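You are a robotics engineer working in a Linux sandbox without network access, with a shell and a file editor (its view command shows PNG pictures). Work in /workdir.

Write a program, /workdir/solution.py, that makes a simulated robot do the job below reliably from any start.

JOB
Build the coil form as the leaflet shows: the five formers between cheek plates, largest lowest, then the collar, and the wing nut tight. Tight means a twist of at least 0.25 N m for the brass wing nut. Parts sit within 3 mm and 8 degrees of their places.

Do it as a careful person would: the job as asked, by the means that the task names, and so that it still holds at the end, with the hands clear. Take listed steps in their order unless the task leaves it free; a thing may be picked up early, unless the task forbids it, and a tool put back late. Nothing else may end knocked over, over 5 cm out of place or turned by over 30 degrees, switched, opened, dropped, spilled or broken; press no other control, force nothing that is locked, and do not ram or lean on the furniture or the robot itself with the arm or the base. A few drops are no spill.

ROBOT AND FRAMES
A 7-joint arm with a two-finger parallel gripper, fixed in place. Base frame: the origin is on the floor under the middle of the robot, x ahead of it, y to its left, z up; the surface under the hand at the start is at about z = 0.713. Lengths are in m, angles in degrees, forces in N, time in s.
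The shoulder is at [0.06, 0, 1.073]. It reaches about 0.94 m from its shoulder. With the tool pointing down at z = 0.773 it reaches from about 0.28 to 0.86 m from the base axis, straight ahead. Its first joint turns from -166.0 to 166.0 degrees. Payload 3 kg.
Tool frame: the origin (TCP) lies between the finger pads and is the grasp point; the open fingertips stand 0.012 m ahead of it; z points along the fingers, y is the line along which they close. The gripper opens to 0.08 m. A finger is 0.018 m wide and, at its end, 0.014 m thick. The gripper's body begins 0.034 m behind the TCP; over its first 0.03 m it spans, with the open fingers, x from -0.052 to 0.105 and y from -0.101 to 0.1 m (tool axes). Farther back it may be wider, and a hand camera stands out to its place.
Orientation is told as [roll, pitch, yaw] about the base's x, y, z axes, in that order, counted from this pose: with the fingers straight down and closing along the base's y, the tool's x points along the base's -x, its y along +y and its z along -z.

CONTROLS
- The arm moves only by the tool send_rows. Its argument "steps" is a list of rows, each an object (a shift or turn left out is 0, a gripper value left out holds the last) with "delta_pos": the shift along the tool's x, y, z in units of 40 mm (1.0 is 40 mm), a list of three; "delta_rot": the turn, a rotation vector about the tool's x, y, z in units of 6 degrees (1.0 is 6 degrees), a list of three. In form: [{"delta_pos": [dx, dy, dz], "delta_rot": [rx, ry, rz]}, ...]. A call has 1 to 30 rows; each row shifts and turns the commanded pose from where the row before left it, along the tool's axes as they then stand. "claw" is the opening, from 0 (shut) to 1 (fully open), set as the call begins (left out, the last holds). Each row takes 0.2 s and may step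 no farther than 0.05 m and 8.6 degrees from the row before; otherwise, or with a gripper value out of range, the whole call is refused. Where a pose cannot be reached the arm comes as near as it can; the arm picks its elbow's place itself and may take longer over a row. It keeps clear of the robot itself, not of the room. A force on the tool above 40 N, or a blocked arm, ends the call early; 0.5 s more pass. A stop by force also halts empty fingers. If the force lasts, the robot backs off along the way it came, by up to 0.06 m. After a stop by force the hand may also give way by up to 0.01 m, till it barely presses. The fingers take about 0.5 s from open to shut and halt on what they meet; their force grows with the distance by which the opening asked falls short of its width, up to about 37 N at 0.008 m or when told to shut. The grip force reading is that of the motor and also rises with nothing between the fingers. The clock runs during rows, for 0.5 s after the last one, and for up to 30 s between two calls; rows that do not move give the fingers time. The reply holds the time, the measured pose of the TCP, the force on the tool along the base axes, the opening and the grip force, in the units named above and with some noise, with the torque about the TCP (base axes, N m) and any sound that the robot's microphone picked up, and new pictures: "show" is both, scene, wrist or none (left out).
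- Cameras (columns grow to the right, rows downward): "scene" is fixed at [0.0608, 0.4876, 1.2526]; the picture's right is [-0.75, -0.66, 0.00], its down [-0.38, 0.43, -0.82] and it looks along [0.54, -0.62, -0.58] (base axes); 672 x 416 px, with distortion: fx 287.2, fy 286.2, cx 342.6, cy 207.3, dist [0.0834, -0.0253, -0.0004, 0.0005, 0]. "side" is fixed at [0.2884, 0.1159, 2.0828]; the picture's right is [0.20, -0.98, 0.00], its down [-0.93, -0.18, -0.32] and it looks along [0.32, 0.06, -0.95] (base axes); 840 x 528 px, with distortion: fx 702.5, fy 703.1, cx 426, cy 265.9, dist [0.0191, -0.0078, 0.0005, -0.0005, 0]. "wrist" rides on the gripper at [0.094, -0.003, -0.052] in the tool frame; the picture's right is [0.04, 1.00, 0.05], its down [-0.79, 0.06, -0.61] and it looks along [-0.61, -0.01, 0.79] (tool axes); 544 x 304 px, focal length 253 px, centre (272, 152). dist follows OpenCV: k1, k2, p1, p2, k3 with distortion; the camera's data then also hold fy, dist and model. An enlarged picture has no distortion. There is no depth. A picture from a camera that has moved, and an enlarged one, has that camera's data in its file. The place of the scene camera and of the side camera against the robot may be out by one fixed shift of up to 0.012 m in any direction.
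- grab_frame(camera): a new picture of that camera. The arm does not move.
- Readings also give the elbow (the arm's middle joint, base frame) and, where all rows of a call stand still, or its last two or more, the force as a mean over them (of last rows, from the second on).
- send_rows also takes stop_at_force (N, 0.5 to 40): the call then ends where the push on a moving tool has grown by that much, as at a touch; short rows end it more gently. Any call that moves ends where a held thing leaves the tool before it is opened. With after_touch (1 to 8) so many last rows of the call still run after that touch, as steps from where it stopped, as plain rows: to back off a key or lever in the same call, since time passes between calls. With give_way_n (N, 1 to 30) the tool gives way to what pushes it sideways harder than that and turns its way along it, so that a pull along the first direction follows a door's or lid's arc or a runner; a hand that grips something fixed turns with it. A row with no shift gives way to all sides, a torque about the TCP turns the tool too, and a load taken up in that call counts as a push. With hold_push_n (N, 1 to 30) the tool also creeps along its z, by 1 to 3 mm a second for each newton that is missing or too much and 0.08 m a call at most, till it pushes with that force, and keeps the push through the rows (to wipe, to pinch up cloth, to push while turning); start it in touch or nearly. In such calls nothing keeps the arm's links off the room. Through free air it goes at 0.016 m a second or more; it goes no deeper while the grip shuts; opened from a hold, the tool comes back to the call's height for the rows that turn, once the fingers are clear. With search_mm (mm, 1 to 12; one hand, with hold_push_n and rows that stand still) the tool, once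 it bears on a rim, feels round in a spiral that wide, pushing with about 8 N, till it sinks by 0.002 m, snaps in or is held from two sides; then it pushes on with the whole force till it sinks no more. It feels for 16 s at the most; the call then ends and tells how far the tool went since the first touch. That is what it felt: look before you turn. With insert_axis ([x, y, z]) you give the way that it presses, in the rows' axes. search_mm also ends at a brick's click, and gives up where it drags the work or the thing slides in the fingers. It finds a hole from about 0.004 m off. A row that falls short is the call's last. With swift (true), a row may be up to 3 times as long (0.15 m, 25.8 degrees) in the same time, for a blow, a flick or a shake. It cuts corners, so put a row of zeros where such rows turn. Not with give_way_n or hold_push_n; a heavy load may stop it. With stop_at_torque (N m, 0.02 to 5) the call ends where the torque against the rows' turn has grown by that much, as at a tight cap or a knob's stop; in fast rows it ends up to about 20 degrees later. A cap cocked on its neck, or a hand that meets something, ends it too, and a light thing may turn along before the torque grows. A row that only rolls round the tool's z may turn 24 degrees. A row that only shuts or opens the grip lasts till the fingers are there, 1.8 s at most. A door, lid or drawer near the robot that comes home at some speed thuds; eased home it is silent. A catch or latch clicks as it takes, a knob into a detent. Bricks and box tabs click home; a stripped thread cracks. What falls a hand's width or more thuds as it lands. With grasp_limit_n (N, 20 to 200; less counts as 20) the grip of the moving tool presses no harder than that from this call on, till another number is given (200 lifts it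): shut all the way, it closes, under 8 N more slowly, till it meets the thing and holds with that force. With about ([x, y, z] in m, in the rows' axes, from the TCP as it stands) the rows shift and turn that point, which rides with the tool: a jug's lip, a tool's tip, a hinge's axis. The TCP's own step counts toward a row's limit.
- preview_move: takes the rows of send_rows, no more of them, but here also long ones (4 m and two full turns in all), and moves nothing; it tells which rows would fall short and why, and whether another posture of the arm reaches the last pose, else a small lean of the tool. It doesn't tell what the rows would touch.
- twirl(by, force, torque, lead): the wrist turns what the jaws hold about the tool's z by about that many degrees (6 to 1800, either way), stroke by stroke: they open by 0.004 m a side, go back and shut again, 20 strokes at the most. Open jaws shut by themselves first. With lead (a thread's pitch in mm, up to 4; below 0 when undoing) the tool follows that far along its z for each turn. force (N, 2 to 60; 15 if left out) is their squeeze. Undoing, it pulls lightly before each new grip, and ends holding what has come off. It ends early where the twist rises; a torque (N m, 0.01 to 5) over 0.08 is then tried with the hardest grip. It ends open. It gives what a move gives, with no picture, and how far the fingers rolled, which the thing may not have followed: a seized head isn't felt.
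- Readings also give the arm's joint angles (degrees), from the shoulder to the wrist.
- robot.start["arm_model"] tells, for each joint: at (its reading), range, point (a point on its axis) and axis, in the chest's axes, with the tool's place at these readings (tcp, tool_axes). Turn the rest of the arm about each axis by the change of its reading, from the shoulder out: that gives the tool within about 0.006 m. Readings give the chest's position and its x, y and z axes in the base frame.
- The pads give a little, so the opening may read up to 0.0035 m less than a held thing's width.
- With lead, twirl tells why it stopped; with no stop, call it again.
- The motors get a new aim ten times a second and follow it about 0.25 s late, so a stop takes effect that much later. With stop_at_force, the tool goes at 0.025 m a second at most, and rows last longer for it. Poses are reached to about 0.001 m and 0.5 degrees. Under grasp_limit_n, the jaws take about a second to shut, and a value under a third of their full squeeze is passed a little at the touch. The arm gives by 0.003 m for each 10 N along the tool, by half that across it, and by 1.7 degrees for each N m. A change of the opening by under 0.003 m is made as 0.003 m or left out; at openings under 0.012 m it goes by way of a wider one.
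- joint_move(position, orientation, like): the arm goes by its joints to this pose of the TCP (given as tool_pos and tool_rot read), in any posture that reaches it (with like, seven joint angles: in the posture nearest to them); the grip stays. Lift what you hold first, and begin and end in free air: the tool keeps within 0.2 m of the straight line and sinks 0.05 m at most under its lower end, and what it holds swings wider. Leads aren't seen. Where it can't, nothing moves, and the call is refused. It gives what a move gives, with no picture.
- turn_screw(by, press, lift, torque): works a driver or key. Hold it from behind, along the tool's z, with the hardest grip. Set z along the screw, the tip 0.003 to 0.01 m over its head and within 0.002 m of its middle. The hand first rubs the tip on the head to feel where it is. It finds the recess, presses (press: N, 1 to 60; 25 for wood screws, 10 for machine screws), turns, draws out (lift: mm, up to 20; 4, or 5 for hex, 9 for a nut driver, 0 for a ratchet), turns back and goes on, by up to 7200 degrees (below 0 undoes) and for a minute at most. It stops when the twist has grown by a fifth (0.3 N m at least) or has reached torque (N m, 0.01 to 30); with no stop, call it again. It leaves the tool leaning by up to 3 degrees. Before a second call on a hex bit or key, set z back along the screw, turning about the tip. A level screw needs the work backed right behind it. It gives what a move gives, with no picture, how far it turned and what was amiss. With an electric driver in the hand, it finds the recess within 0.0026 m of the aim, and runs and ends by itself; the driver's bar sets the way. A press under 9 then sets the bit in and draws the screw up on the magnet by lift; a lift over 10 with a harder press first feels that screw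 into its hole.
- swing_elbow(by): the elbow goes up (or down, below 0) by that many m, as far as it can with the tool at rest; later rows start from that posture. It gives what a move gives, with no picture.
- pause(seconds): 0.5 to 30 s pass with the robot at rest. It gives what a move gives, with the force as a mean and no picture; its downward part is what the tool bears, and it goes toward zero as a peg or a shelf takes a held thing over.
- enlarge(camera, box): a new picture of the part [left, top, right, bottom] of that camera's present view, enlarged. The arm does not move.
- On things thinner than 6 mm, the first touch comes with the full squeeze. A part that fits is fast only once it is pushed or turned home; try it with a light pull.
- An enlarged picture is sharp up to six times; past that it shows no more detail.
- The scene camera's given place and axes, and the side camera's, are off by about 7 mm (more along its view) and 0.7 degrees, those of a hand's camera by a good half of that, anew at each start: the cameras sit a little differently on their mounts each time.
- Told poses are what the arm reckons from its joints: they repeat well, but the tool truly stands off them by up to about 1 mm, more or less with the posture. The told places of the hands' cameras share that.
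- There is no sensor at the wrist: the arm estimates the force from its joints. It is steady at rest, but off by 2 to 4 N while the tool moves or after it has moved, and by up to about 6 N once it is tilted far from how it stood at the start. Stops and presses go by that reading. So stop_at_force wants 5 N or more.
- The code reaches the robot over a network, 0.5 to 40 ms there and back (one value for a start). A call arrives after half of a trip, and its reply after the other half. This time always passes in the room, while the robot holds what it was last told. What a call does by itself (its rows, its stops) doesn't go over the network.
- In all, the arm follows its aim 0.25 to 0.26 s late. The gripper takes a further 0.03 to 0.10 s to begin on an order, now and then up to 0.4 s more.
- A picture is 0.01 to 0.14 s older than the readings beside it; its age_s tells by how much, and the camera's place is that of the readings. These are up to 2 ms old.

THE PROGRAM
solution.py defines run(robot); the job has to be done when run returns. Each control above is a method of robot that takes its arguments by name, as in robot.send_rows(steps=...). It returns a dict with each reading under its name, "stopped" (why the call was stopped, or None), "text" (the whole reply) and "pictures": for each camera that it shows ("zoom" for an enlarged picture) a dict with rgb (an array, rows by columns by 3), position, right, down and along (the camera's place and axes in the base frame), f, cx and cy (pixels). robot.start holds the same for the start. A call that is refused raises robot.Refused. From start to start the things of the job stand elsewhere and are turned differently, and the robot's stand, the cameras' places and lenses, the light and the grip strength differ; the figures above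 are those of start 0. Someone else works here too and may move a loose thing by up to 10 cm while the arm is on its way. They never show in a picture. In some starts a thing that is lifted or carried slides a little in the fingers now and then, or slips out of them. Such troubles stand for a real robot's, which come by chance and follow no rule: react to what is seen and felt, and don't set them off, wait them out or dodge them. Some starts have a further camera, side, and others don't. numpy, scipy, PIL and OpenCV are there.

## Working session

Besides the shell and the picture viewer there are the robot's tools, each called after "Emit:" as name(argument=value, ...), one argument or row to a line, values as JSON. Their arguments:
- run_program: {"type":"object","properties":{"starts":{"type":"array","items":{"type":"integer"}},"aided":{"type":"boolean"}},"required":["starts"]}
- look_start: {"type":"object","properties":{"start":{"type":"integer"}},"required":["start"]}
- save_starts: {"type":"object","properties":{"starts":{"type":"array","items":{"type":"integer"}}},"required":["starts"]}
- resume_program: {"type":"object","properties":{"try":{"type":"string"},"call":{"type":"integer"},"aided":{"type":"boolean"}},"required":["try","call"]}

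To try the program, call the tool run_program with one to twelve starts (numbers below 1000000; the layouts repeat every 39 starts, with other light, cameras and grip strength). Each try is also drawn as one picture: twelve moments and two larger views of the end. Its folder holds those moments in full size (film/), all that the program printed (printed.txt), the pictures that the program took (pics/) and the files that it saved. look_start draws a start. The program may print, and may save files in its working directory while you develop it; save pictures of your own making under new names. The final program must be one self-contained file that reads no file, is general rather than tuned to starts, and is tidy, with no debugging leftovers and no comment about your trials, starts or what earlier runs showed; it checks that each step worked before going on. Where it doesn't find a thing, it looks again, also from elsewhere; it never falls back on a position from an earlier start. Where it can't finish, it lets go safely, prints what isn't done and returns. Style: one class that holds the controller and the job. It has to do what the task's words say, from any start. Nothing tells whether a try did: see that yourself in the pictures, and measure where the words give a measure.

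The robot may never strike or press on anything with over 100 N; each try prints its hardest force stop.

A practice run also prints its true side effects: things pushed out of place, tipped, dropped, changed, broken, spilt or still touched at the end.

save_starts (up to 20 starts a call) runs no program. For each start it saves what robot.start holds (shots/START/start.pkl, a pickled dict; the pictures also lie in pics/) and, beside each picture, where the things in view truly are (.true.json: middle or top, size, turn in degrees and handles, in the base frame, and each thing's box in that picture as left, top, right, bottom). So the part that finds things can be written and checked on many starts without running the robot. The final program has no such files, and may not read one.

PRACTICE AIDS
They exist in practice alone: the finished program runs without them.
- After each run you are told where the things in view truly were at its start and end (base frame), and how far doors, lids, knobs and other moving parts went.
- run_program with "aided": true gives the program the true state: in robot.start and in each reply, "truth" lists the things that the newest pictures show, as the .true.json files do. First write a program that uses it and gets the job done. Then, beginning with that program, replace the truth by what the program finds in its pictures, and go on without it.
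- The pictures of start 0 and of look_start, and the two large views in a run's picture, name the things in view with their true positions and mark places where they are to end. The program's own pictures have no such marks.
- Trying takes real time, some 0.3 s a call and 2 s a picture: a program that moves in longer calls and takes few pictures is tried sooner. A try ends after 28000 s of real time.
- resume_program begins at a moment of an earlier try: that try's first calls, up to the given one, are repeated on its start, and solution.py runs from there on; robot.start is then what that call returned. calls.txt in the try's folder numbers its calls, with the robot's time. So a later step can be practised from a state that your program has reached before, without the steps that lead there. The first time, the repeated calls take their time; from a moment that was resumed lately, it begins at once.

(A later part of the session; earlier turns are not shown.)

```bash
cd /workdir && ls && wc -l src/* dev/wrap.py && cat src/a_geometry.py
```

```text
__pycache__
dev
pics
runs
shots
solution.py
src
start0
  228 src/a_geometry.py
  209 src/b_vision.py
  588 src/c_job.py
   59 dev/wrap.py
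 1084 total
"""Builds the coil form: plates and formers on the arbor, then the collar and the wing nut."""
import collections
import functools
import itertools

import cv2
import numpy as np
from scipy.optimize import least_squares
from scipy.spatial import ConvexHull
from scipy.spatial.transform import Rotation

MM = 0.001
UP = np.array([0.0, 0.0, 1.0])


# ---------------------------------------------------------------- poses, as 4 x 4 matrices

def frame(axes=np.eye(3), origin=(0, 0, 0)):
    pose = np.eye(4)
    pose[:3, :3], pose[:3, 3] = axes, origin
    return pose


def shift(x=0.0, y=0.0, z=0.0):
    return frame(origin=(x, y, z))


def turn(x=0.0, y=0.0, z=0.0):
    """A turn by a rotation vector in degrees."""
    return frame(cv2.Rodrigues(np.radians([float(x), float(y), float(z)]))[0])


def inverse(pose):
    return np.linalg.inv(pose)


def carry(pose, points):
    return np.asarray(points) @ pose[:3, :3].T + pose[:3, 3]


def rotation_vector(pose):
    return Rotation.from_matrix(pose[:3, :3]).as_rotvec(degrees=True)


def yaw_of(pose):
    return np.degrees(np.arctan2(-pose[0, 1], pose[1, 1]))


def tilt_of(pose):
    return np.degrees(np.arccos(np.clip(pose[2, 2], -1, 1)))


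def spun(pose, degrees):
    """The pose turned about the vertical through its own origin."""
    return frame((turn(z=degrees) @ pose)[:3, :3], pose[:3, 3])


def apart(a, b):
    """Level distance between two poses."""
    return np.hypot(*(a[:2, 3] - b[:2, 3]))


def unit(vectors):
    return vectors / np.maximum(np.linalg.norm(vectors, axis=-1, keepdims=True), 1e-12)


# ---------------------------------------------------------------- shapes

def outline(length, width, radius, z):
    """The corners of a level rectangle with rounded corners."""
    arc = np.linspace(0, np.pi / 2, 9 if radius else 1)
    corners = []
    for quarter, (sx, sy) in enumerate([(1, 1), (-1, 1), (-1, -1), (1, -1)]):
        for angle in arc + quarter * np.pi / 2:
            corners.append((sx * (length / 2 - radius) + radius * np.cos(angle),
                            sy * (width / 2 - radius) + radius * np.sin(angle), z))
    return np.array(corners)


def circle(diameter, z):
    return outline(diameter, diameter, diameter / 2, z)


def box(x, y, z):
    return np.array(list(itertools.product(x, y, z)), float)


def faces_of(corners):
    """The planes that bound the convex hull of some corners."""
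    return np.unique(ConvexHull(corners).equations.round(7), axis=0)


def build_shape(solids, rims, scale, spacing):
    """A union of convex solids, given by their corners in mm, with rims drawn on level faces.

    Each sample of its edges holds a point, the piece of edge it stands for and the normals
    of the two faces that meet there. A rim comes with 1 if it faces up and -1 if down.
    """
    solids = [np.vstack(corners) * MM * scale for corners in solids]
    lines = []
    for corners in solids:
        hull = ConvexHull(corners)
        for face, (triangle, neighbours) in enumerate(zip(hull.simplices, hull.neighbors)):
            for k, other in enumerate(neighbours):
                first, second = hull.equations[[face, other], :3]
                if other > face and first @ second < 0.9999:
                    lines.append((*corners[np.delete(triangle, k)], first, second))
    for rim, facing in rims:
        rim = rim * MM * scale
        lines += [(a, b, facing * UP, 0 * UP) for a, b in zip(rim, np.roll(rim, 1, 0))]
    edges = []
    for a, b, first, second in lines:
        count = int(np.ceil(np.linalg.norm(b - a) / (spacing * MM * scale) - 1e-6))
        edges += [(a + (b - a) * (k + 0.5) / count, (b - a) / count, first, second)
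                  for k in range(count)]
    corners = np.vstack(solids)
    return {"edges": np.array(edges), "solids": [faces_of(c) for c in solids],
            "corners": corners, "width": 2 * np.linalg.norm(corners[:, :2], axis=1).max()}


def hidden(faces, points, eye, margin):
    """Which points a convex solid, grown by a margin, hides from the eye."""
    near = points @ faces[:, :3].T + faces[:, 3] - margin
    slope = near - (faces[:, :3] @ eye + faces[:, 3] - margin)
    crossing = near / np.where(slope == 0, 1e-12, slope)
    enters = np.where(slope >= 0, crossing, 0).max(1)
    leaves = np.where(slope < 0, crossing, 1).min(1)
    return np.maximum(enters, 0) < np.minimum(leaves, 1)


def seen_edges(shape, pose, eye, covers=()):
    """The outline and the creases that the eye sees: points and pieces, in the shape's frame."""
    points, pieces, first, second = shape["edges"].transpose(1, 0, 2)
    local_eye = carry(inverse(pose), eye)
    sight = local_eye - points
    one, two = (first * sight).sum(1) > 0, (second * sight).sum(1) > 0
    drawn = (one != two) | (one & ((first * second).sum(1) < 0.85))
    points, pieces = points[drawn], pieces[drawn]
    seen = np.ones(len(points), bool)
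    for faces in shape["solids"]:
        seen &= ~hidden(faces, points, local_eye, -0.03 * MM)
    for cover, place in covers:
        back = inverse(place)
        for faces in cover["solids"]:
            seen &= ~hidden(faces, carry(back @ pose, points), carry(back, eye), 0.7 * MM)
    return points[seen], pieces[seen]


# ---------------------------------------------------------------- pictures

def make_view(picture):
    """A picture together with the pose of its camera as told."""
    axes = np.column_stack([picture["right"], picture["down"], picture["along"]])
    told = frame(Rotation.from_matrix(axes).as_matrix(), picture["position"])
    image = cv2.GaussianBlur(np.asarray(picture["rgb"], np.float32), (0, 0), 0.7)
    return dict(picture, told=told, camera=told, image=image, covers=[])


def project(view, points):
    local = (np.asarray(points) - view["camera"][:3, 3]) @ view["camera"][:3, :3]
    depth = np.maximum(local[..., 2], 1e-3)
    x, y = local[..., 0] / depth, local[..., 1] / depth
    if "dist" in view:
        square = np.minimum(x * x + y * y, 2.5)
        gain = 1 + view["dist"][0] * square + view["dist"][1] * square ** 2
        x, y = x * gain, y * gain
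    return np.stack([view["cx"] - 0.5 + view["f"] * x,
                     view["cy"] - 0.5 + view.get("fy", view["f"]) * y], -1)


def in_picture(view, pixels, border=3):
    rows, columns = view["image"].shape[:2]
    return ((pixels >= border) & (pixels < [columns - border, rows - border])).all(-1)


def sample(view, pixels):
    pixels = pixels.astype(np.float32)
    return cv2.remap(view["image"], pixels[..., 0], pixels[..., 1], cv2.INTER_LINEAR,
                     borderMode=cv2.BORDER_REPLICATE)


def trace(view, shape, pose, reach):
    """Looks across each expected edge, as far as reach, for the edge in the picture.

    Returns the shape's points, where they were found, the edges' normals, the size of a
    pixel there, how clear each find is (0 to 1) and the length it stands for.
    """
    points, pieces = seen_edges(shape, pose, view["camera"][:3, 3], view["covers"])
    inside = in_picture(view, project(view, carry(pose, points)))
    points, pieces = points[inside], pieces[inside]
    if len(points) < 2:
        return None
    pixels = project(view, carry(pose, points))
    along = project(view, carry(pose, points + pieces)) - pixels
    size = carry(inverse(view["camera"]) @ pose, points)[:, 2] / view["f"]
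    length = np.linalg.norm(along, axis=1) * size
    along = unit(along)
    normal = along[:, ::-1] * [-1, 1]
    span = np.maximum(reach / size, 1.5)[:, None]
    steps = np.arange(-np.ceil(span.max()) - 2, np.ceil(span.max()) + 2.1, 0.5)
    line = pixels[:, None] + steps[:, None] * normal[:, None]
    profile = np.mean([sample(view, line + k * along[:, None]) for k in (-3, -1.5, 0, 1.5, 3)], 0)
    slope = np.linalg.norm(profile[:, 2:] - profile[:, :-2], axis=2)
    before, peak, after, steps = slope[:, :-2], slope[:, 1:-1], slope[:, 2:], steps[2:-2]
    clear = ((peak > before) & (peak >= after) & (abs(steps) <= span)) * peak ** 2 / (peak ** 2 + 16)
    best = np.arange(len(points)), (clear * np.exp(-(steps / span) ** 2)).argmax(1)
    offset = steps + 0.25 * (before - after) / np.minimum(before - 2 * peak + after, -1e-6)
    found = pixels + np.where(clear > 0, offset, 0)[best][:, None] * normal
    return points, found, normal, size, clear[best], length


def adjust(sightings, values, reaches, prior):
    """Varies the values till the (view, shape, pose) triples they give lie on the edges seen."""
    for reach in np.multiply(reaches, MM):
        traces = [trace(*sighting, reach) for sighting in sightings(values)]

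        def misfit(trial):
            errors = [prior(trial)]
            for (view, _, pose), edge in zip(sightings(trial), traces):
                if edge is not None:
                    points, found, normal, size, clear, length = edge
                    off = ((project(view, carry(pose, points)) - found) * normal).sum(1) * size
                    off /= np.maximum(reach / 4, size / 3)
                    errors.append(np.sign(off) * np.sqrt(np.log1p(off ** 2) * clear * length / (4 * MM)))
            return np.concatenate(errors)

        values = least_squares(misfit, values, max_nfev=6).x
    return values
```

```bash
cd /workdir && cat src/b_vision.py
```

```text
def edge_field(image):
    """The direction of the colour edge at each pixel, as a doubled angle of length 0 to 1."""
    across = cv2.Sobel(image, cv2.CV_32F, 1, 0, scale=1 / 8)
    down = cv2.Sobel(image, cv2.CV_32F, 0, 1, scale=1 / 8)
    xx, yy, xy = [cv2.GaussianBlur((a * b).sum(2), (0, 0), 1.0)
                  for a, b in [(across, across), (down, down), (across, down)]]
    grain = 2 + 2 * np.median(xx + yy)
    return np.dstack([yy - xx, -2 * xy]) / (xx + yy + grain)[..., None]


def doubled(pieces):
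    """Pieces of edge as doubled angles, keeping their lengths."""
    x, y = pieces.T
    return np.column_stack([x * x - y * y, 2 * x * y]) / np.maximum(np.hypot(x, y), 1e-12)[:, None]


def agreement(shape, pose, views):
    """How well the edges in the pictures bear out a shape at this pose, from 0 to 1."""
    agreed, expected = 0.0, 1e-9
    for view in views:
        if "field" not in view:
            view["field"] = edge_field(view["image"])
        points, pieces = seen_edges(shape, pose, view["camera"][:3, 3], view["covers"])
        pixels = project(view, carry(pose, points))
        inside = in_picture(view, pixels)
        along = doubled(project(view, carry(pose, points + pieces)) - pixels)[inside]
        columns, rows = np.rint(pixels[inside]).astype(int).T
        agreed += (view["field"][rows, columns] * along).sum()
        expected += np.linalg.norm(along, axis=1).sum()
    return agreed / max(expected, 150)


def coloured(image, colour):
    """Where a picture has a colour, given as a range of hue and a range of saturation."""
    hue, saturation, _ = cv2.split(cv2.cvtColor(image / 255, cv2.COLOR_RGB2HSV))
    hue_from, hue_to, palest, richest = colour
    return ((hue - hue_from) % 360 <= hue_to - hue_from) & (saturation >= palest) & (saturation <= richest)


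def match(shape, pose, view, half, yaws, step, count=1):
    """Slides and spins a shape over a level square round a pose; gives the best (score, pose)."""
    overhead = pose[:3, 3] + 100 * UP
    top = seen_edges(shape, pose, overhead)[0]
    level = np.median(carry(pose, top)[:, 2])
    top = top[np.linalg.norm(top[:, :2], axis=1) > 0.17 * shape["width"]]
    eye = view["camera"][:3, 3] if half < 0.05 else overhead
    rim, span = int((shape["width"] / 2 + 0.012) / step), int(half / step)
    ticks = np.arange(-rim - span, rim + span + 1) * step
    x, y = np.meshgrid(ticks + pose[0, 3], ticks + pose[1, 3])
    pixels = project(view, np.dstack([x, y, np.full_like(x, level)]))
    blur = 0.35 * step * view["f"] / np.linalg.norm(view["camera"][:3, 3] - pose[:3, 3])
    plan = sample({"image": cv2.GaussianBlur(view["image"], (0, 0), blur)}, pixels)
    field = np.dstack([edge_field(plan), coloured(plan, shape["colour"]) - 1.0])
    field = np.where(in_picture(view, pixels)[..., None], field, [0, 0, -0.5]).astype(np.float32)

    def flat(points):
        cast = eye + (points - eye) * ((level - eye[2]) / (points[:, 2:] - eye[2]))
        return (cast - pose[:3, 3])[:, :2] / step + rim

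    scores = []
    for yaw in yaws:
        placed = spun(pose, yaw)
        points, pieces = seen_edges(shape, placed, eye)
        cells = flat(carry(placed, points))
        along = doubled(flat(carry(placed, points + pieces)) - cells)
        used = (abs(carry(placed, points)[:, 2] - level) < 0.017) & (abs(cells - rim) < rim).all(1)
        cells, along = cells[used], along[used]
        face = flat(carry(placed, top * [0.75, 0.75, 1])).clip(0, 2 * rim)
        template = np.zeros((2 * rim + 1, 2 * rim + 1, 3), np.float32)
        np.add.at(template[..., :2], tuple(np.rint(cells).astype(int).T[::-1]),
                  along / np.linalg.norm(along, axis=1).sum())
        np.add.at(template[..., 2], tuple(np.rint(face).astype(int).T[::-1]), 0.5 / len(face))
        scores.append(cv2.matchTemplate(field, template, cv2.TM_CCORR))
    best, which, places = np.max(scores, 0), np.argmax(scores, 0), []
    for _ in range(count):
        row, column = np.unravel_index(best.argmax(), best.shape)
        offset = shift((column - span) * step, (row - span) * step)
        places.append((best[row, column], offset @ spun(pose, yaws[which[row, column]])))
        cv2.circle(best, (int(column), int(row)), int(shape["width"] / 4 / step), -1, -1)
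    return places


def nudged(pose, values):
    """The pose shifted (mm) and turned about its origin (degrees), in the base's axes."""
    return frame((turn(*values[3:6]) @ pose)[:3, :3], pose[:3, 3] + values[:3] * MM)


def fit(shape, pose, views, tilt=0.1, height=8.0, reaches=(3, 1.5, 0.8, 0.5)):
    """Refines a pose whose tilt (degrees) and height (mm) are about that unsure."""
    unsure = np.array([20, 20, height, tilt, tilt, 20])
    values = adjust(lambda v: [(view, shape, nudged(pose, v)) for view in views],
                    np.zeros(6), reaches, lambda v: v / unsure)
    pose = nudged(pose, values)
    return agreement(shape, pose, views), pose


# ---------------------------------------------------------------- the kit, in mm at its usual size

SLABS = {  # length, width, radius of the corners, thickness
    "cheek plate": (108, 56, 16.3, 5),
    "red former": (92, 44, 19.2, 14),
    "yellow former": (82, 40, 17.3, 14),
    "green former": (72, 36, 15.2, 14),
    "blue former": (62, 32, 13.2, 14),
    "white former": (52, 28, 11.2, 14),
}
PLATE, *FORMERS = SLABS
COLLAR, NUT, ARBOR = "collar", "wing nut", "arbor"
ORDER = [kind for former in FORMERS for kind in (PLATE, former)] + [PLATE, COLLAR, NUT]
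COLOURS = {  # hue from, hue to, least and most saturation
    PLATE: (-25, 36, 0.12, 1), "red former": (-18, 20, 0.35, 1), "yellow former": (30, 72, 0.25, 1),
    "green former": (90, 170, 0.18, 1), "blue former": (185, 245, 0.25, 1),
    "white former": (0, 360, 0, 0.55), COLLAR: (0, 360, 0, 0.55), NUT: (12, 70, 0.25, 1),
    ARBOR: (95, 205, 0.07, 0.75),
}
FLANGE_TOP, SHOULDER, STUD_TOP = 30, 126.4, 148.8  # heights on the arbor
BOARD_TOP, BATTEN_TOP = 9, 19  # heights over the bench at which the parts are laid out
WING = [(7, 1.7), (12.5, 3), (19.6, 9.6), (22.5, 13.8), (21.4, 19.4), (19, 22), (13.4, 21), (7, 11.3)]


@functools.cache
def kit_shapes(scale):
    """The shape of each thing: x runs along it and the origin is the middle of its underside."""
    shapes = {}
    for kind, (length, width, radius, height) in SLABS.items():
        body = [outline(length, width, radius, z) for z in (0, height)]
        shapes[kind] = build_shape([body], [(outline(16.6, 10.6, 0, height), 1)], scale, 2)
    shapes[COLLAR] = build_shape([[circle(32, 0.4), circle(32, 10.2), circle(30.4, 11)]],
                                 [(circle(10.3, 11), 1)], scale, 1.6)
    wings = [[(side * x, y, z) for x, z in WING for y in (-1.8, 1.8)] for side in (1, -1)]
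    shapes[NUT] = build_shape([[circle(17.8, 0.2), circle(17.8, 12)]] + wings,
                              [(circle(8.9, 12), 1), (circle(8.9, 0.2), -1)], scale, 1.2)
    shapes[ARBOR] = build_shape([
        [outline(143.7 + 6 * np.cos(a), 103.7 + 6 * np.cos(a), 0, 12.6 + side * (6 + 3 * np.sin(a)))
         for a in np.radians([0, 30, 60, 90]) for side in (1, -1)],
        [circle(43.8, 21.6), circle(43.8, FLANGE_TOP - 0.7), circle(42.3, FLANGE_TOP)],
        [outline(16, 10, 0, FLANGE_TOP), outline(16, 10, 0, SHOULDER), outline(10.6, 5.4, 0, 129.4)],
        [circle(8, SHOULDER), circle(8, STUD_TOP - 1.3), circle(6.1, STUD_TOP)]], [], scale, 2)
    return {kind: dict(shape, colour=COLOURS[kind]) for kind, shape in shapes.items()}


# ---------------------------------------------------------------- the hand, in mm in the tool's frame

DOWN = frame(np.diag([1.0, -1.0, -1.0]))  # fingers down, the camera towards x


@functools.cache
def hand_shape(opening):
    """Fingers at an opening in whole mm, then body, cable box, camera, its bracket and wrist."""
    solids = []
    for side in (1, -1):
        def across(near, far):
            return side * (opening / 2 + near), side * (opening / 2 + far)
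        solids += [[box((-9, 9), across(0, 14), (-6.5, 12))],
                   [box((-10.5, 10.5), across(7, 15), (-6.5,)),
                    box((-10.5, 10.5), across(10, 26.5), (-27, -36))]]
    solids += [[box((-21, 21), (-105, 105), (-33,)), box((-33, 33), (-108, 108), (-90, -104))],
               [box((-56, -20), (-40, 40), (-54, -104))],
               [box((72, 125), (-35, 35), (-33, -95))],
               [box((20, 110), (-20, 20), (-80, -104))],
               [circle(116, -100), circle(116, -290)]]
    return build_shape(solids, [], 1, 8)


def hand_pose(heading, lean=0.0, roll=0.0):
    """The camera's side faces the heading; lean lifts the camera, roll lifts a finger."""
    return turn(z=heading) @ turn(x=roll) @ turn(y=-lean) @ DOWN


def tip_depth(lean):
    """How far the fingers' lowest corner lies under the tool's origin."""
    return 0.012 * np.cos(np.radians(lean)) + 0.009 * abs(np.sin(np.radians(lean)))


def gap(one, others):
    """The least distance from a (shape, pose) to other such pairs; below 0 where they overlap."""
    least = 1.0
    for other in others:
        for (shape, pose), (solid, place) in [(one, other), (other, one)]:
            points = carry(inverse(place) @ pose, shape["edges"][:, 0])
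            for faces in solid["solids"]:
                least = min(least, (points @ faces[:, :3].T + faces[:, 3]).max(1).min())
    return least


def lowest(shape, pose):
    return carry(pose, shape["corners"])[:, 2].min()


def posture(pose, shoulder):
    """With the elbow up: the arm's stretch, and the wrist's swivel, bend and twist in degrees."""
    upper, lower, crank, offset, hand = 0.3266, 0.3928, np.radians(12.1), 0.088, 0.207
    x, z = pose[:3, 0], pose[:3, 2]
    flange = pose[:3, 3] - hand * z - shoulder
    forearm = unit(flange * [1, 1, 0])
    for _ in range(4):
        outward = unit(forearm - (forearm @ z) * z)
        wrist = flange - offset * outward
        stretch, ahead = np.linalg.norm(wrist), unit(wrist * [1, 1, 0])
        fold = np.arccos(min(1.0, (stretch ** 2 + lower ** 2 - upper ** 2) / (2 * stretch * lower)))
        pitch = np.arcsin(wrist[2] / stretch) - fold - crank
        forearm = ahead * np.cos(pitch) + UP * np.sin(pitch)
    below = ahead * np.sin(pitch) - UP * np.cos(pitch)
    swivel, bend = np.degrees(np.arccos(np.clip(
        [unit(z - (forearm @ z) * forearm) @ below, forearm @ z], -1, 1)))
    twist = np.degrees(np.arctan2(outward @ pose[:3, 1], -outward @ x))
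    return stretch, swivel, bend, (twist + 225) % 360 - 225
```

```bash
cd /workdir && sed -n 1,330p src/c_job.py
```

```text
STATIONS = [  # to view the arbor from: heading, lean, roll; place beyond, beside and over the stud
    (180, 5, 0, -0.04, 0, 0.15), (180, 0, 0, -0.03, 0.1, 0.11), (180, 0, 0, -0.03, -0.1, 0.11),
    (180, 0, -25, -0.02, -0.07, 0.06), (180, 0, 25, -0.02, 0.07, 0.06), (180, 25, 0, 0, 0, 0.05),
    (180, -15, 0, -0.08, 0, 0.04), (270, 0, 0, 0, 0, 0.07), (180, 0, 0, 0, 0, 0.07),
    (90, 25, 0, 0, 0, 0.05), (90, 0, 0, 0, 0, 0.07), (10, 0, 0, 0, 0, 0.07)]
START_TWIST = -150  # the wrist's twist at the start of a stroke on the nut


class CoilFormBuilder:
    """Moves the arm, finds the kit with the hand's camera and stacks it on the arbor.

    A step that does not work raises RuntimeError, and the part is then tried afresh.
    """

    def __init__(self, robot):
        self.robot = robot
        self.reading = robot.start
        self.aim = self.tool()
        self.shoulder = np.add(robot.start["chest position"], robot.start["arm_model"]["point"][1])
        self.lens = make_view(robot.start["pictures"]["wrist"])
        self.bracket = inverse(self.aim) @ self.lens["told"]  # the camera in the tool, as told
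        self.mount = np.eye(4)  # by how much it truly sits off that
        self.bench = self.shoulder[2] - 0.36  # a first guess at its height
        self.scale = 1.0
        self.shapes = kit_shapes(self.scale)
        self.arbor = None
        self.loose = []  # the parts still lying about, each with its kind and pose
        self.last_seen = {}  # where to begin looking for a kind of part that has gone
        self.stack = []  # the kinds on the arbor, lowest first
        self.held = None  # the part in the hand; its "grip" is its pose in the tool's frame

    # ------------------------------------------------------------ moving

    def tool(self):
        axes = Rotation.from_euler("xyz", self.reading["tool_rot"], degrees=True).as_matrix()
        return frame(axes @ np.diag([-1, 1, -1]), self.reading["tool_pos"])

    def bearing(self, pose):
        x, y = pose[:2, 3] - self.shoulder[:2]
        return np.degrees(np.arctan2(y, x))

    def strain(self, *poses):
        """0 for easy poses, rising towards the arm's limits; from 1 on they are out of reach."""
        worst = 0.0
        for pose in poses:
            stretch, swivel, bend, twist = posture(pose, self.shoulder)
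            worst = max(worst, (stretch - 0.685) / 0.03, (0.3 - stretch) / 0.07, (swivel - 70) / 35,
                        (24 - bend) / 14, (abs(twist + 45) - 140) / 20)
        return worst

    def rows(self, start, goal, stride, swing):
        """Rows from pose to pose that keep off the robot and turn the way the wrist can go."""
        able = (self.bearing(goal) - self.bearing(start)
                - posture(goal, self.shoulder)[3] + posture(start, self.shoulder)[3])
        spin = able + (yaw_of(goal) - yaw_of(start) - able + 180) % 360 - 180
        rest = rotation_vector(inverse(spun(start, spin)) @ goal)
        ends = np.array([start[:3, 3], goal[:3, 3]]) - self.shoulder
        nearest = min(0.38, *np.hypot(ends[:, 0], ends[:, 1]))
        count = int(1 + max(np.linalg.norm(ends[1] - ends[0]) / stride,
                            (abs(spin) + np.linalg.norm(rest)) / swing))
        rows, before = [], start
        for share in np.arange(1, count + 1) / count:
            point = ends[0] + share * (ends[1] - ends[0])
            point[:2] *= max(1, nearest / np.hypot(*point[:2]))
            pose = frame((spun(start, spin * share) @ turn(*rest * share))[:3, :3], point + self.shoulder)
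            step = inverse(before) @ pose
            rows.append({"delta_pos": (step[:3, 3] / 0.04).tolist(),
                         "delta_rot": (rotation_vector(step) / 6).tolist()})
            before = pose
        return rows

    def advance(self, *goals, stride=0.035, swing=8.0, **options):
        """Goes through the poses in turn; False if a touch or a twist ended the move early."""
        rows = []
        for start, goal in zip((self.aim,) + goals, goals):
            rows += self.rows(start, goal, stride, swing) + [{}]
        for first in range(0, len(rows), 30):
            self.reading = self.robot.send_rows(steps=rows[first:first + 30], **options)
            if self.reading["stopped"]:
                break
        miss = inverse(goals[-1]) @ self.tool()
        arrived = not self.reading["stopped"]
        if arrived:
            self.aim = goals[-1] @ frame(turn(*rotation_vector(miss) / 4)[:3, :3], miss[:3, 3] / 4)
        else:
            self.aim = self.tool()
        if self.held and self.reading["grip_width"] < self.held["width"] - 0.006:
            raise RuntimeError(f"the {self.held['kind']} slipped out of the fingers")
        if arrived and (np.linalg.norm(miss[:3, 3]) > 0.008 or tilt_of(miss) > 3):
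            self.aim = self.tool()
            raise RuntimeError("the arm fell short of its aim")
        return arrived

    def move(self, *goals, **options):
        if not self.advance(*goals, **options):
            raise RuntimeError(f"the arm was stopped: {self.reading['stopped']}")

    def settle(self, goal):
        """Goes to a nearby pose as exactly as the arm can."""
        for _ in range(5):
            self.move(goal)
            miss = inverse(goal) @ self.tool()
            if apart(goal, self.tool()) < 0.5 * MM and np.linalg.norm(rotation_vector(miss)) < 0.5:
                return

    def touch(self, goal, force=7.0):
        """Goes slowly towards a pose; True if something was met on the way."""
        return not self.advance(goal, stride=0.005, stop_at_force=force)

    def raised(self, pose):
        """The pose, lifted so that the hand and what it holds pass over the arbor."""
        if self.arbor is None:
            return pose
        bottom = lowest(hand_shape(80), pose)
        if self.held:
            bottom = min(bottom, lowest(self.shapes[self.held["kind"]], pose @ self.held["grip"]))
        return shift(z=max(0, self.on_arbor(STUD_TOP)[2, 3] + 0.025 - bottom)) @ pose

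    def beside(self, pose, ahead, left):
        """The pose shifted away from the robot and to the left, as the robot sees it."""
        return shift(*carry(turn(z=self.bearing(pose)), [ahead, left, 0])) @ pose

    def drawn_in(self, pose):
        """The pose, brought nearer as far as the arm's length asks."""
        while posture(pose, self.shoulder)[0] > 0.71:
            pose = self.beside(pose, -0.004, 0)
        return pose

    def travel(self, goal, **options):
        """Goes up and across to over a pose, and keeps the elbow high."""
        self.move(self.raised(self.aim), self.raised(goal), **options)
        if abs(self.reading["joint angles"][2]) > 25:
            self.reading = self.robot.swing_elbow(by=0.2)

    def jaws(self, opening):
        self.reading = self.robot.send_rows(steps=[{}] * 3, claw=float(np.clip(opening / 0.08, 0, 1)))

    # ------------------------------------------------------------ looking

    def look(self, points=None, margin=0.0):
        """A picture from the hand's camera, enlarged round some points if they are given."""
        if points is None:
            picture = self.robot.grab_frame(camera="wrist")["pictures"]["wrist"]
        else:
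            size = np.array(self.lens["image"].shape[1::-1], float)
            spread = box((-margin, margin), (-margin, margin), (0,))
            pixels = project(dict(self.lens, camera=self.tool() @ self.bracket @ self.mount),
                             (points[:, None] + spread).reshape(-1, 3)).clip(0, size)
            half = size / 2 * np.clip((np.ptp(pixels, axis=0) / size).max(), 1 / 6, 1)
            middle = ((pixels.min(0) + pixels.max(0)) / 2).clip(half, size - half)
            bounds = np.concatenate([middle - half, middle + half]).tolist()
            picture = self.robot.enlarge(camera="wrist", box=bounds)["pictures"]["zoom"]
        view = make_view(picture)
        view["camera"] = view["told"] @ self.mount
        fingers = hand_shape(round(self.reading["grip_width"] / MM))["solids"][:4]
        view["covers"] = [({"solids": fingers}, self.tool())]
        return view

    def look_at(self, kind, pose, margin):
        return self.look(carry(pose, self.shapes[kind]["corners"]), margin)

    def overlook(self, spot):
        """Takes the camera to where it has a good view of a spot and its surroundings."""
        poses = []
        for lean, distance in itertools.product((15, 8, 0, -10), (0.33, 0.4)):
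            pose = hand_pose(self.bearing(spot) + 180, lean)
            pose[:3, 3] = spot[:3, 3] - carry(pose @ self.bracket, [0, 0, distance])
            poses.append(self.raised(pose))
        pose = self.drawn_in(min(poses, key=lambda pose: max(0.5, self.strain(pose))))
        self.travel(pose, **({} if self.held else {"claw": 1.0}))

    def on_arbor(self, height):
        return self.arbor @ shift(z=height * MM * self.scale)

    def seat(self, index):
        """Where the part with this number in the order belongs."""
        below = sum(self.shapes[kind]["corners"][:, 2].max() for kind in ORDER[:index])
        return self.on_arbor(FLANGE_TOP) @ shift(z=below)

    def stacked(self):
        return [(self.shapes[kind], self.seat(index)) for index, kind in enumerate(self.stack)]

    # ------------------------------------------------------------ the arbor

    def spot_arbor(self, guess, half, sizes):
        """Looks round a guess for the arbor's base, or for its top plate; gives its pose or None."""
        kind, mark = ARBOR, np.eye(4)
        if self.stack:
            kind = PLATE
            mark = inverse(self.arbor) @ self.seat(min(10, (len(self.stack) - 1) // 2 * 2))
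        wide = self.look()
        places = [place for size in sizes for place in
                  match(kit_shapes(size)[kind], guess @ mark, wide, half, range(-90, 90, 5), 0.0025, 2)]
        for score, pose in sorted(places, key=lambda place: -place[0])[:4]:
            if score > 0.3:
                pose = pose @ inverse(mark)
                score, pose = fit(self.shapes[ARBOR], pose, self.arbor_views(pose, 0.025)[:1],
                                  height=50, reaches=(10, 6, 4, 2, 1))
                if score > 0.45:
                    return pose
        return None

    def arbor_views(self, arbor, margin):
        """Close pictures of the arbor's base and of its stud."""
        base = carry(arbor, outline(150, 110, 0, 20) * MM * self.scale)
        stud = carry(arbor, box((-8, 8), (-8, 8), (110, STUD_TOP)) * MM * self.scale)
        views = [self.look(base, margin), self.look(stud, margin)]
        for view in views:
            view["covers"] += [(shape, arbor @ inverse(self.arbor) @ seat) for shape, seat in self.stacked()]
            if self.held:
                view["covers"].append((self.shapes[self.held["kind"]], self.tool() @ self.held["grip"]))
        return views

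    def find_arbor(self):
        """Looks along the bench from high up till the arbor is seen."""
        here = self.bearing(self.aim)
        bearings = sorted(range(-60, 121, 30), key=lambda bearing: abs(bearing - here) + abs(bearing - 30))
        for radius, bearing in itertools.product((0.47, 0.6), bearings):
            outward = shift(*self.shoulder[:2], self.bench) @ turn(z=bearing)
            self.travel(outward @ shift(radius, 0, 0.34) @ hand_pose(180, 5), claw=1.0)
            pose = self.spot_arbor(outward @ shift(radius + 0.12), 0.3, (0.93, 1.0, 1.07))
            if pose is not None:
                return pose
        raise RuntimeError("the arbor was not found")

    def calibrate(self):
        """Views the arbor from all round, to learn its place, the kit's size and how the camera sits."""
        first = self.find_arbor()
        corners = outline(0.15, 0.11, 0, 0.02)
        unsure = np.array([4, 4, 6, 0.5, 0.5, 0.5, 200, 200, 10, 20, 6])
        expected = np.r_[np.zeros(8), (self.bench - first[2, 3]) / MM, 0, 0]
        sightings, views = [], []

        def prior(values):
            return (values - expected) / unsure

        def adopt(values):
            self.mount, self.scale = nudged(np.eye(4), values[:6]), 1 + values[10] / 100
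            self.arbor = nudged(first, np.r_[values[6:9], 0, 0, values[9]])
            return self.arbor @ frame(np.eye(3) * self.scale)

        def discord(values):
            sized = adopt(values)
            return np.ravel([carry(inverse(told @ self.mount) @ sized, corners) - self.scale * seen
                             for told, seen in sightings]) / MM

        def reconcile(pose):
            told = self.tool() @ self.bracket
            sightings.append((told, carry(inverse(told @ self.mount) @ pose, corners * self.scale) / self.scale))
            values = least_squares(lambda v: np.r_[discord(v), prior(v)], expected).x
            if abs(discord(values)).max() > 6:
                raise RuntimeError("the arbor moved while it was being measured")
            self.shapes = kit_shapes(self.scale)
            return values

        def outlines(values):
            sized = adopt(values)
            return [(dict(view, camera=view["told"] @ self.mount), kit_shapes(1.0)[ARBOR], sized) for view in views]

        values = reconcile(first)
        for heading, lean, roll, *offset in STATIONS:
            top = shift(*self.on_arbor(STUD_TOP)[:3, 3]) @ turn(z=self.bearing(self.arbor))
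            station = self.drawn_in(self.raised(top @ shift(*offset) @ hand_pose(heading, lean, roll)))
            if self.strain(station) < 1:
                self.travel(station)
                pose = self.spot_arbor(self.arbor, 0.06, (self.scale,))
                if pose is None:
                    raise RuntimeError("the arbor was lost from view while it was being measured")
                values = reconcile(pose)
                views += self.arbor_views(self.arbor, 0.008)
        values = adjust(outlines, values, (3, 1.5, 0.8, 0.5), prior)
        scores = [agreement(shape, pose, [view]) for view, shape, pose in outlines(values)]
        self.shapes = kit_shapes(self.scale)
        if np.median(scores) < 0.5:
            raise RuntimeError("the arbor could not be measured")

    def refind_arbor(self):
        """Looks for an arbor that no longer stands where it stood."""
        for side in (0.16, -0.16, 0):
            self.overlook(self.beside(self.arbor, 0, side))
            pose = self.spot_arbor(self.arbor, 0.14, (self.scale,))
            if pose is not None:
                self.arbor = shift(*pose[:2, 3], self.arbor[2, 3]) @ turn(z=yaw_of(pose))
                return
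        raise RuntimeError("the arbor is not where it was")

    def measure_arbor(self, stance):
        """Measures the arbor from both sides of a stance, a pose of the tool in the arbor's frame."""
        stations = [self.drawn_in(self.raised(self.arbor @ stance @ shift(y=y))) for y in (0.08, -0.08)]
        views = []
        for station in sorted(stations, key=lambda pose: apart(pose, self.aim)):
            self.travel(station)
            views += self.arbor_views(self.arbor, 0.008)
        score, pose = fit(self.shapes[ARBOR], self.arbor, views, tilt=0.003, height=0.3)
        if min(score, agreement(self.shapes[ARBOR], pose, views[2:]) + 0.15) > 0.45:
            self.arbor = shift(*pose[:3, 3]) @ turn(z=yaw_of(pose))
            return True
        return False

    # ------------------------------------------------------------ the loose parts

    def inspect(self, kind, pose, half=0.012):
        """Takes a close look at a part expected near a pose; gives its exact pose or None."""
        shape = self.shapes[kind]
        view = self.look_at(kind, pose, half)
        view["covers"] += [(self.shapes[ARBOR], self.arbor)] + self.stacked()
        yaws = [0] if kind == COLLAR else range(-12, 13, 3)
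        rough, pose = match(shape, pose, view, half, yaws, 0.0007)[0]
        if rough < 0.2:
            return None
        score, pose = fit(shape, pose, [view])
        tilted_score, tilted = fit(shape, pose, [view], tilt=15, reaches=(5, 3, 1.5, 0.8, 0.5))
        if tilted_score > score + 0.05:
            score, pose = tilted_score, tilted
        return pose if score > 0.55 and -0.012 < pose[2, 3] - self.arbor[2, 3] < 0.06 else None

    def candidates(self, kind, spot, view):
        """Likely poses of a kind of part round a spot, the likeliest first."""
        shape = self.shapes[kind]
        level = shift(*spot[:2, 3], self.on_arbor(BATTEN_TOP if kind == PLATE else BOARD_TOP)[2, 3])
        if kind == NUT:
            places, lying = [], shift(z=0.009 * self.scale) @ turn(x=90)
            for x, y in itertools.product(np.arange(-0.18, 0.19, 0.09), repeat=2):
                places += match(shape, shift(x, y) @ level, view, 0.046, range(0, 180, 12), 0.0013)
                places += match(shape, shift(x, y) @ level @ lying, view, 0.046, range(0, 360, 12), 0.0013)
        else:
            places = match(shape, level, view, 0.24, [0] if kind == COLLAR else range(0, 180, 5), 0.0015, 12)
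        return [pose for score, pose in sorted(places, key=lambda place: -place[0]) if score > 0.3]
```

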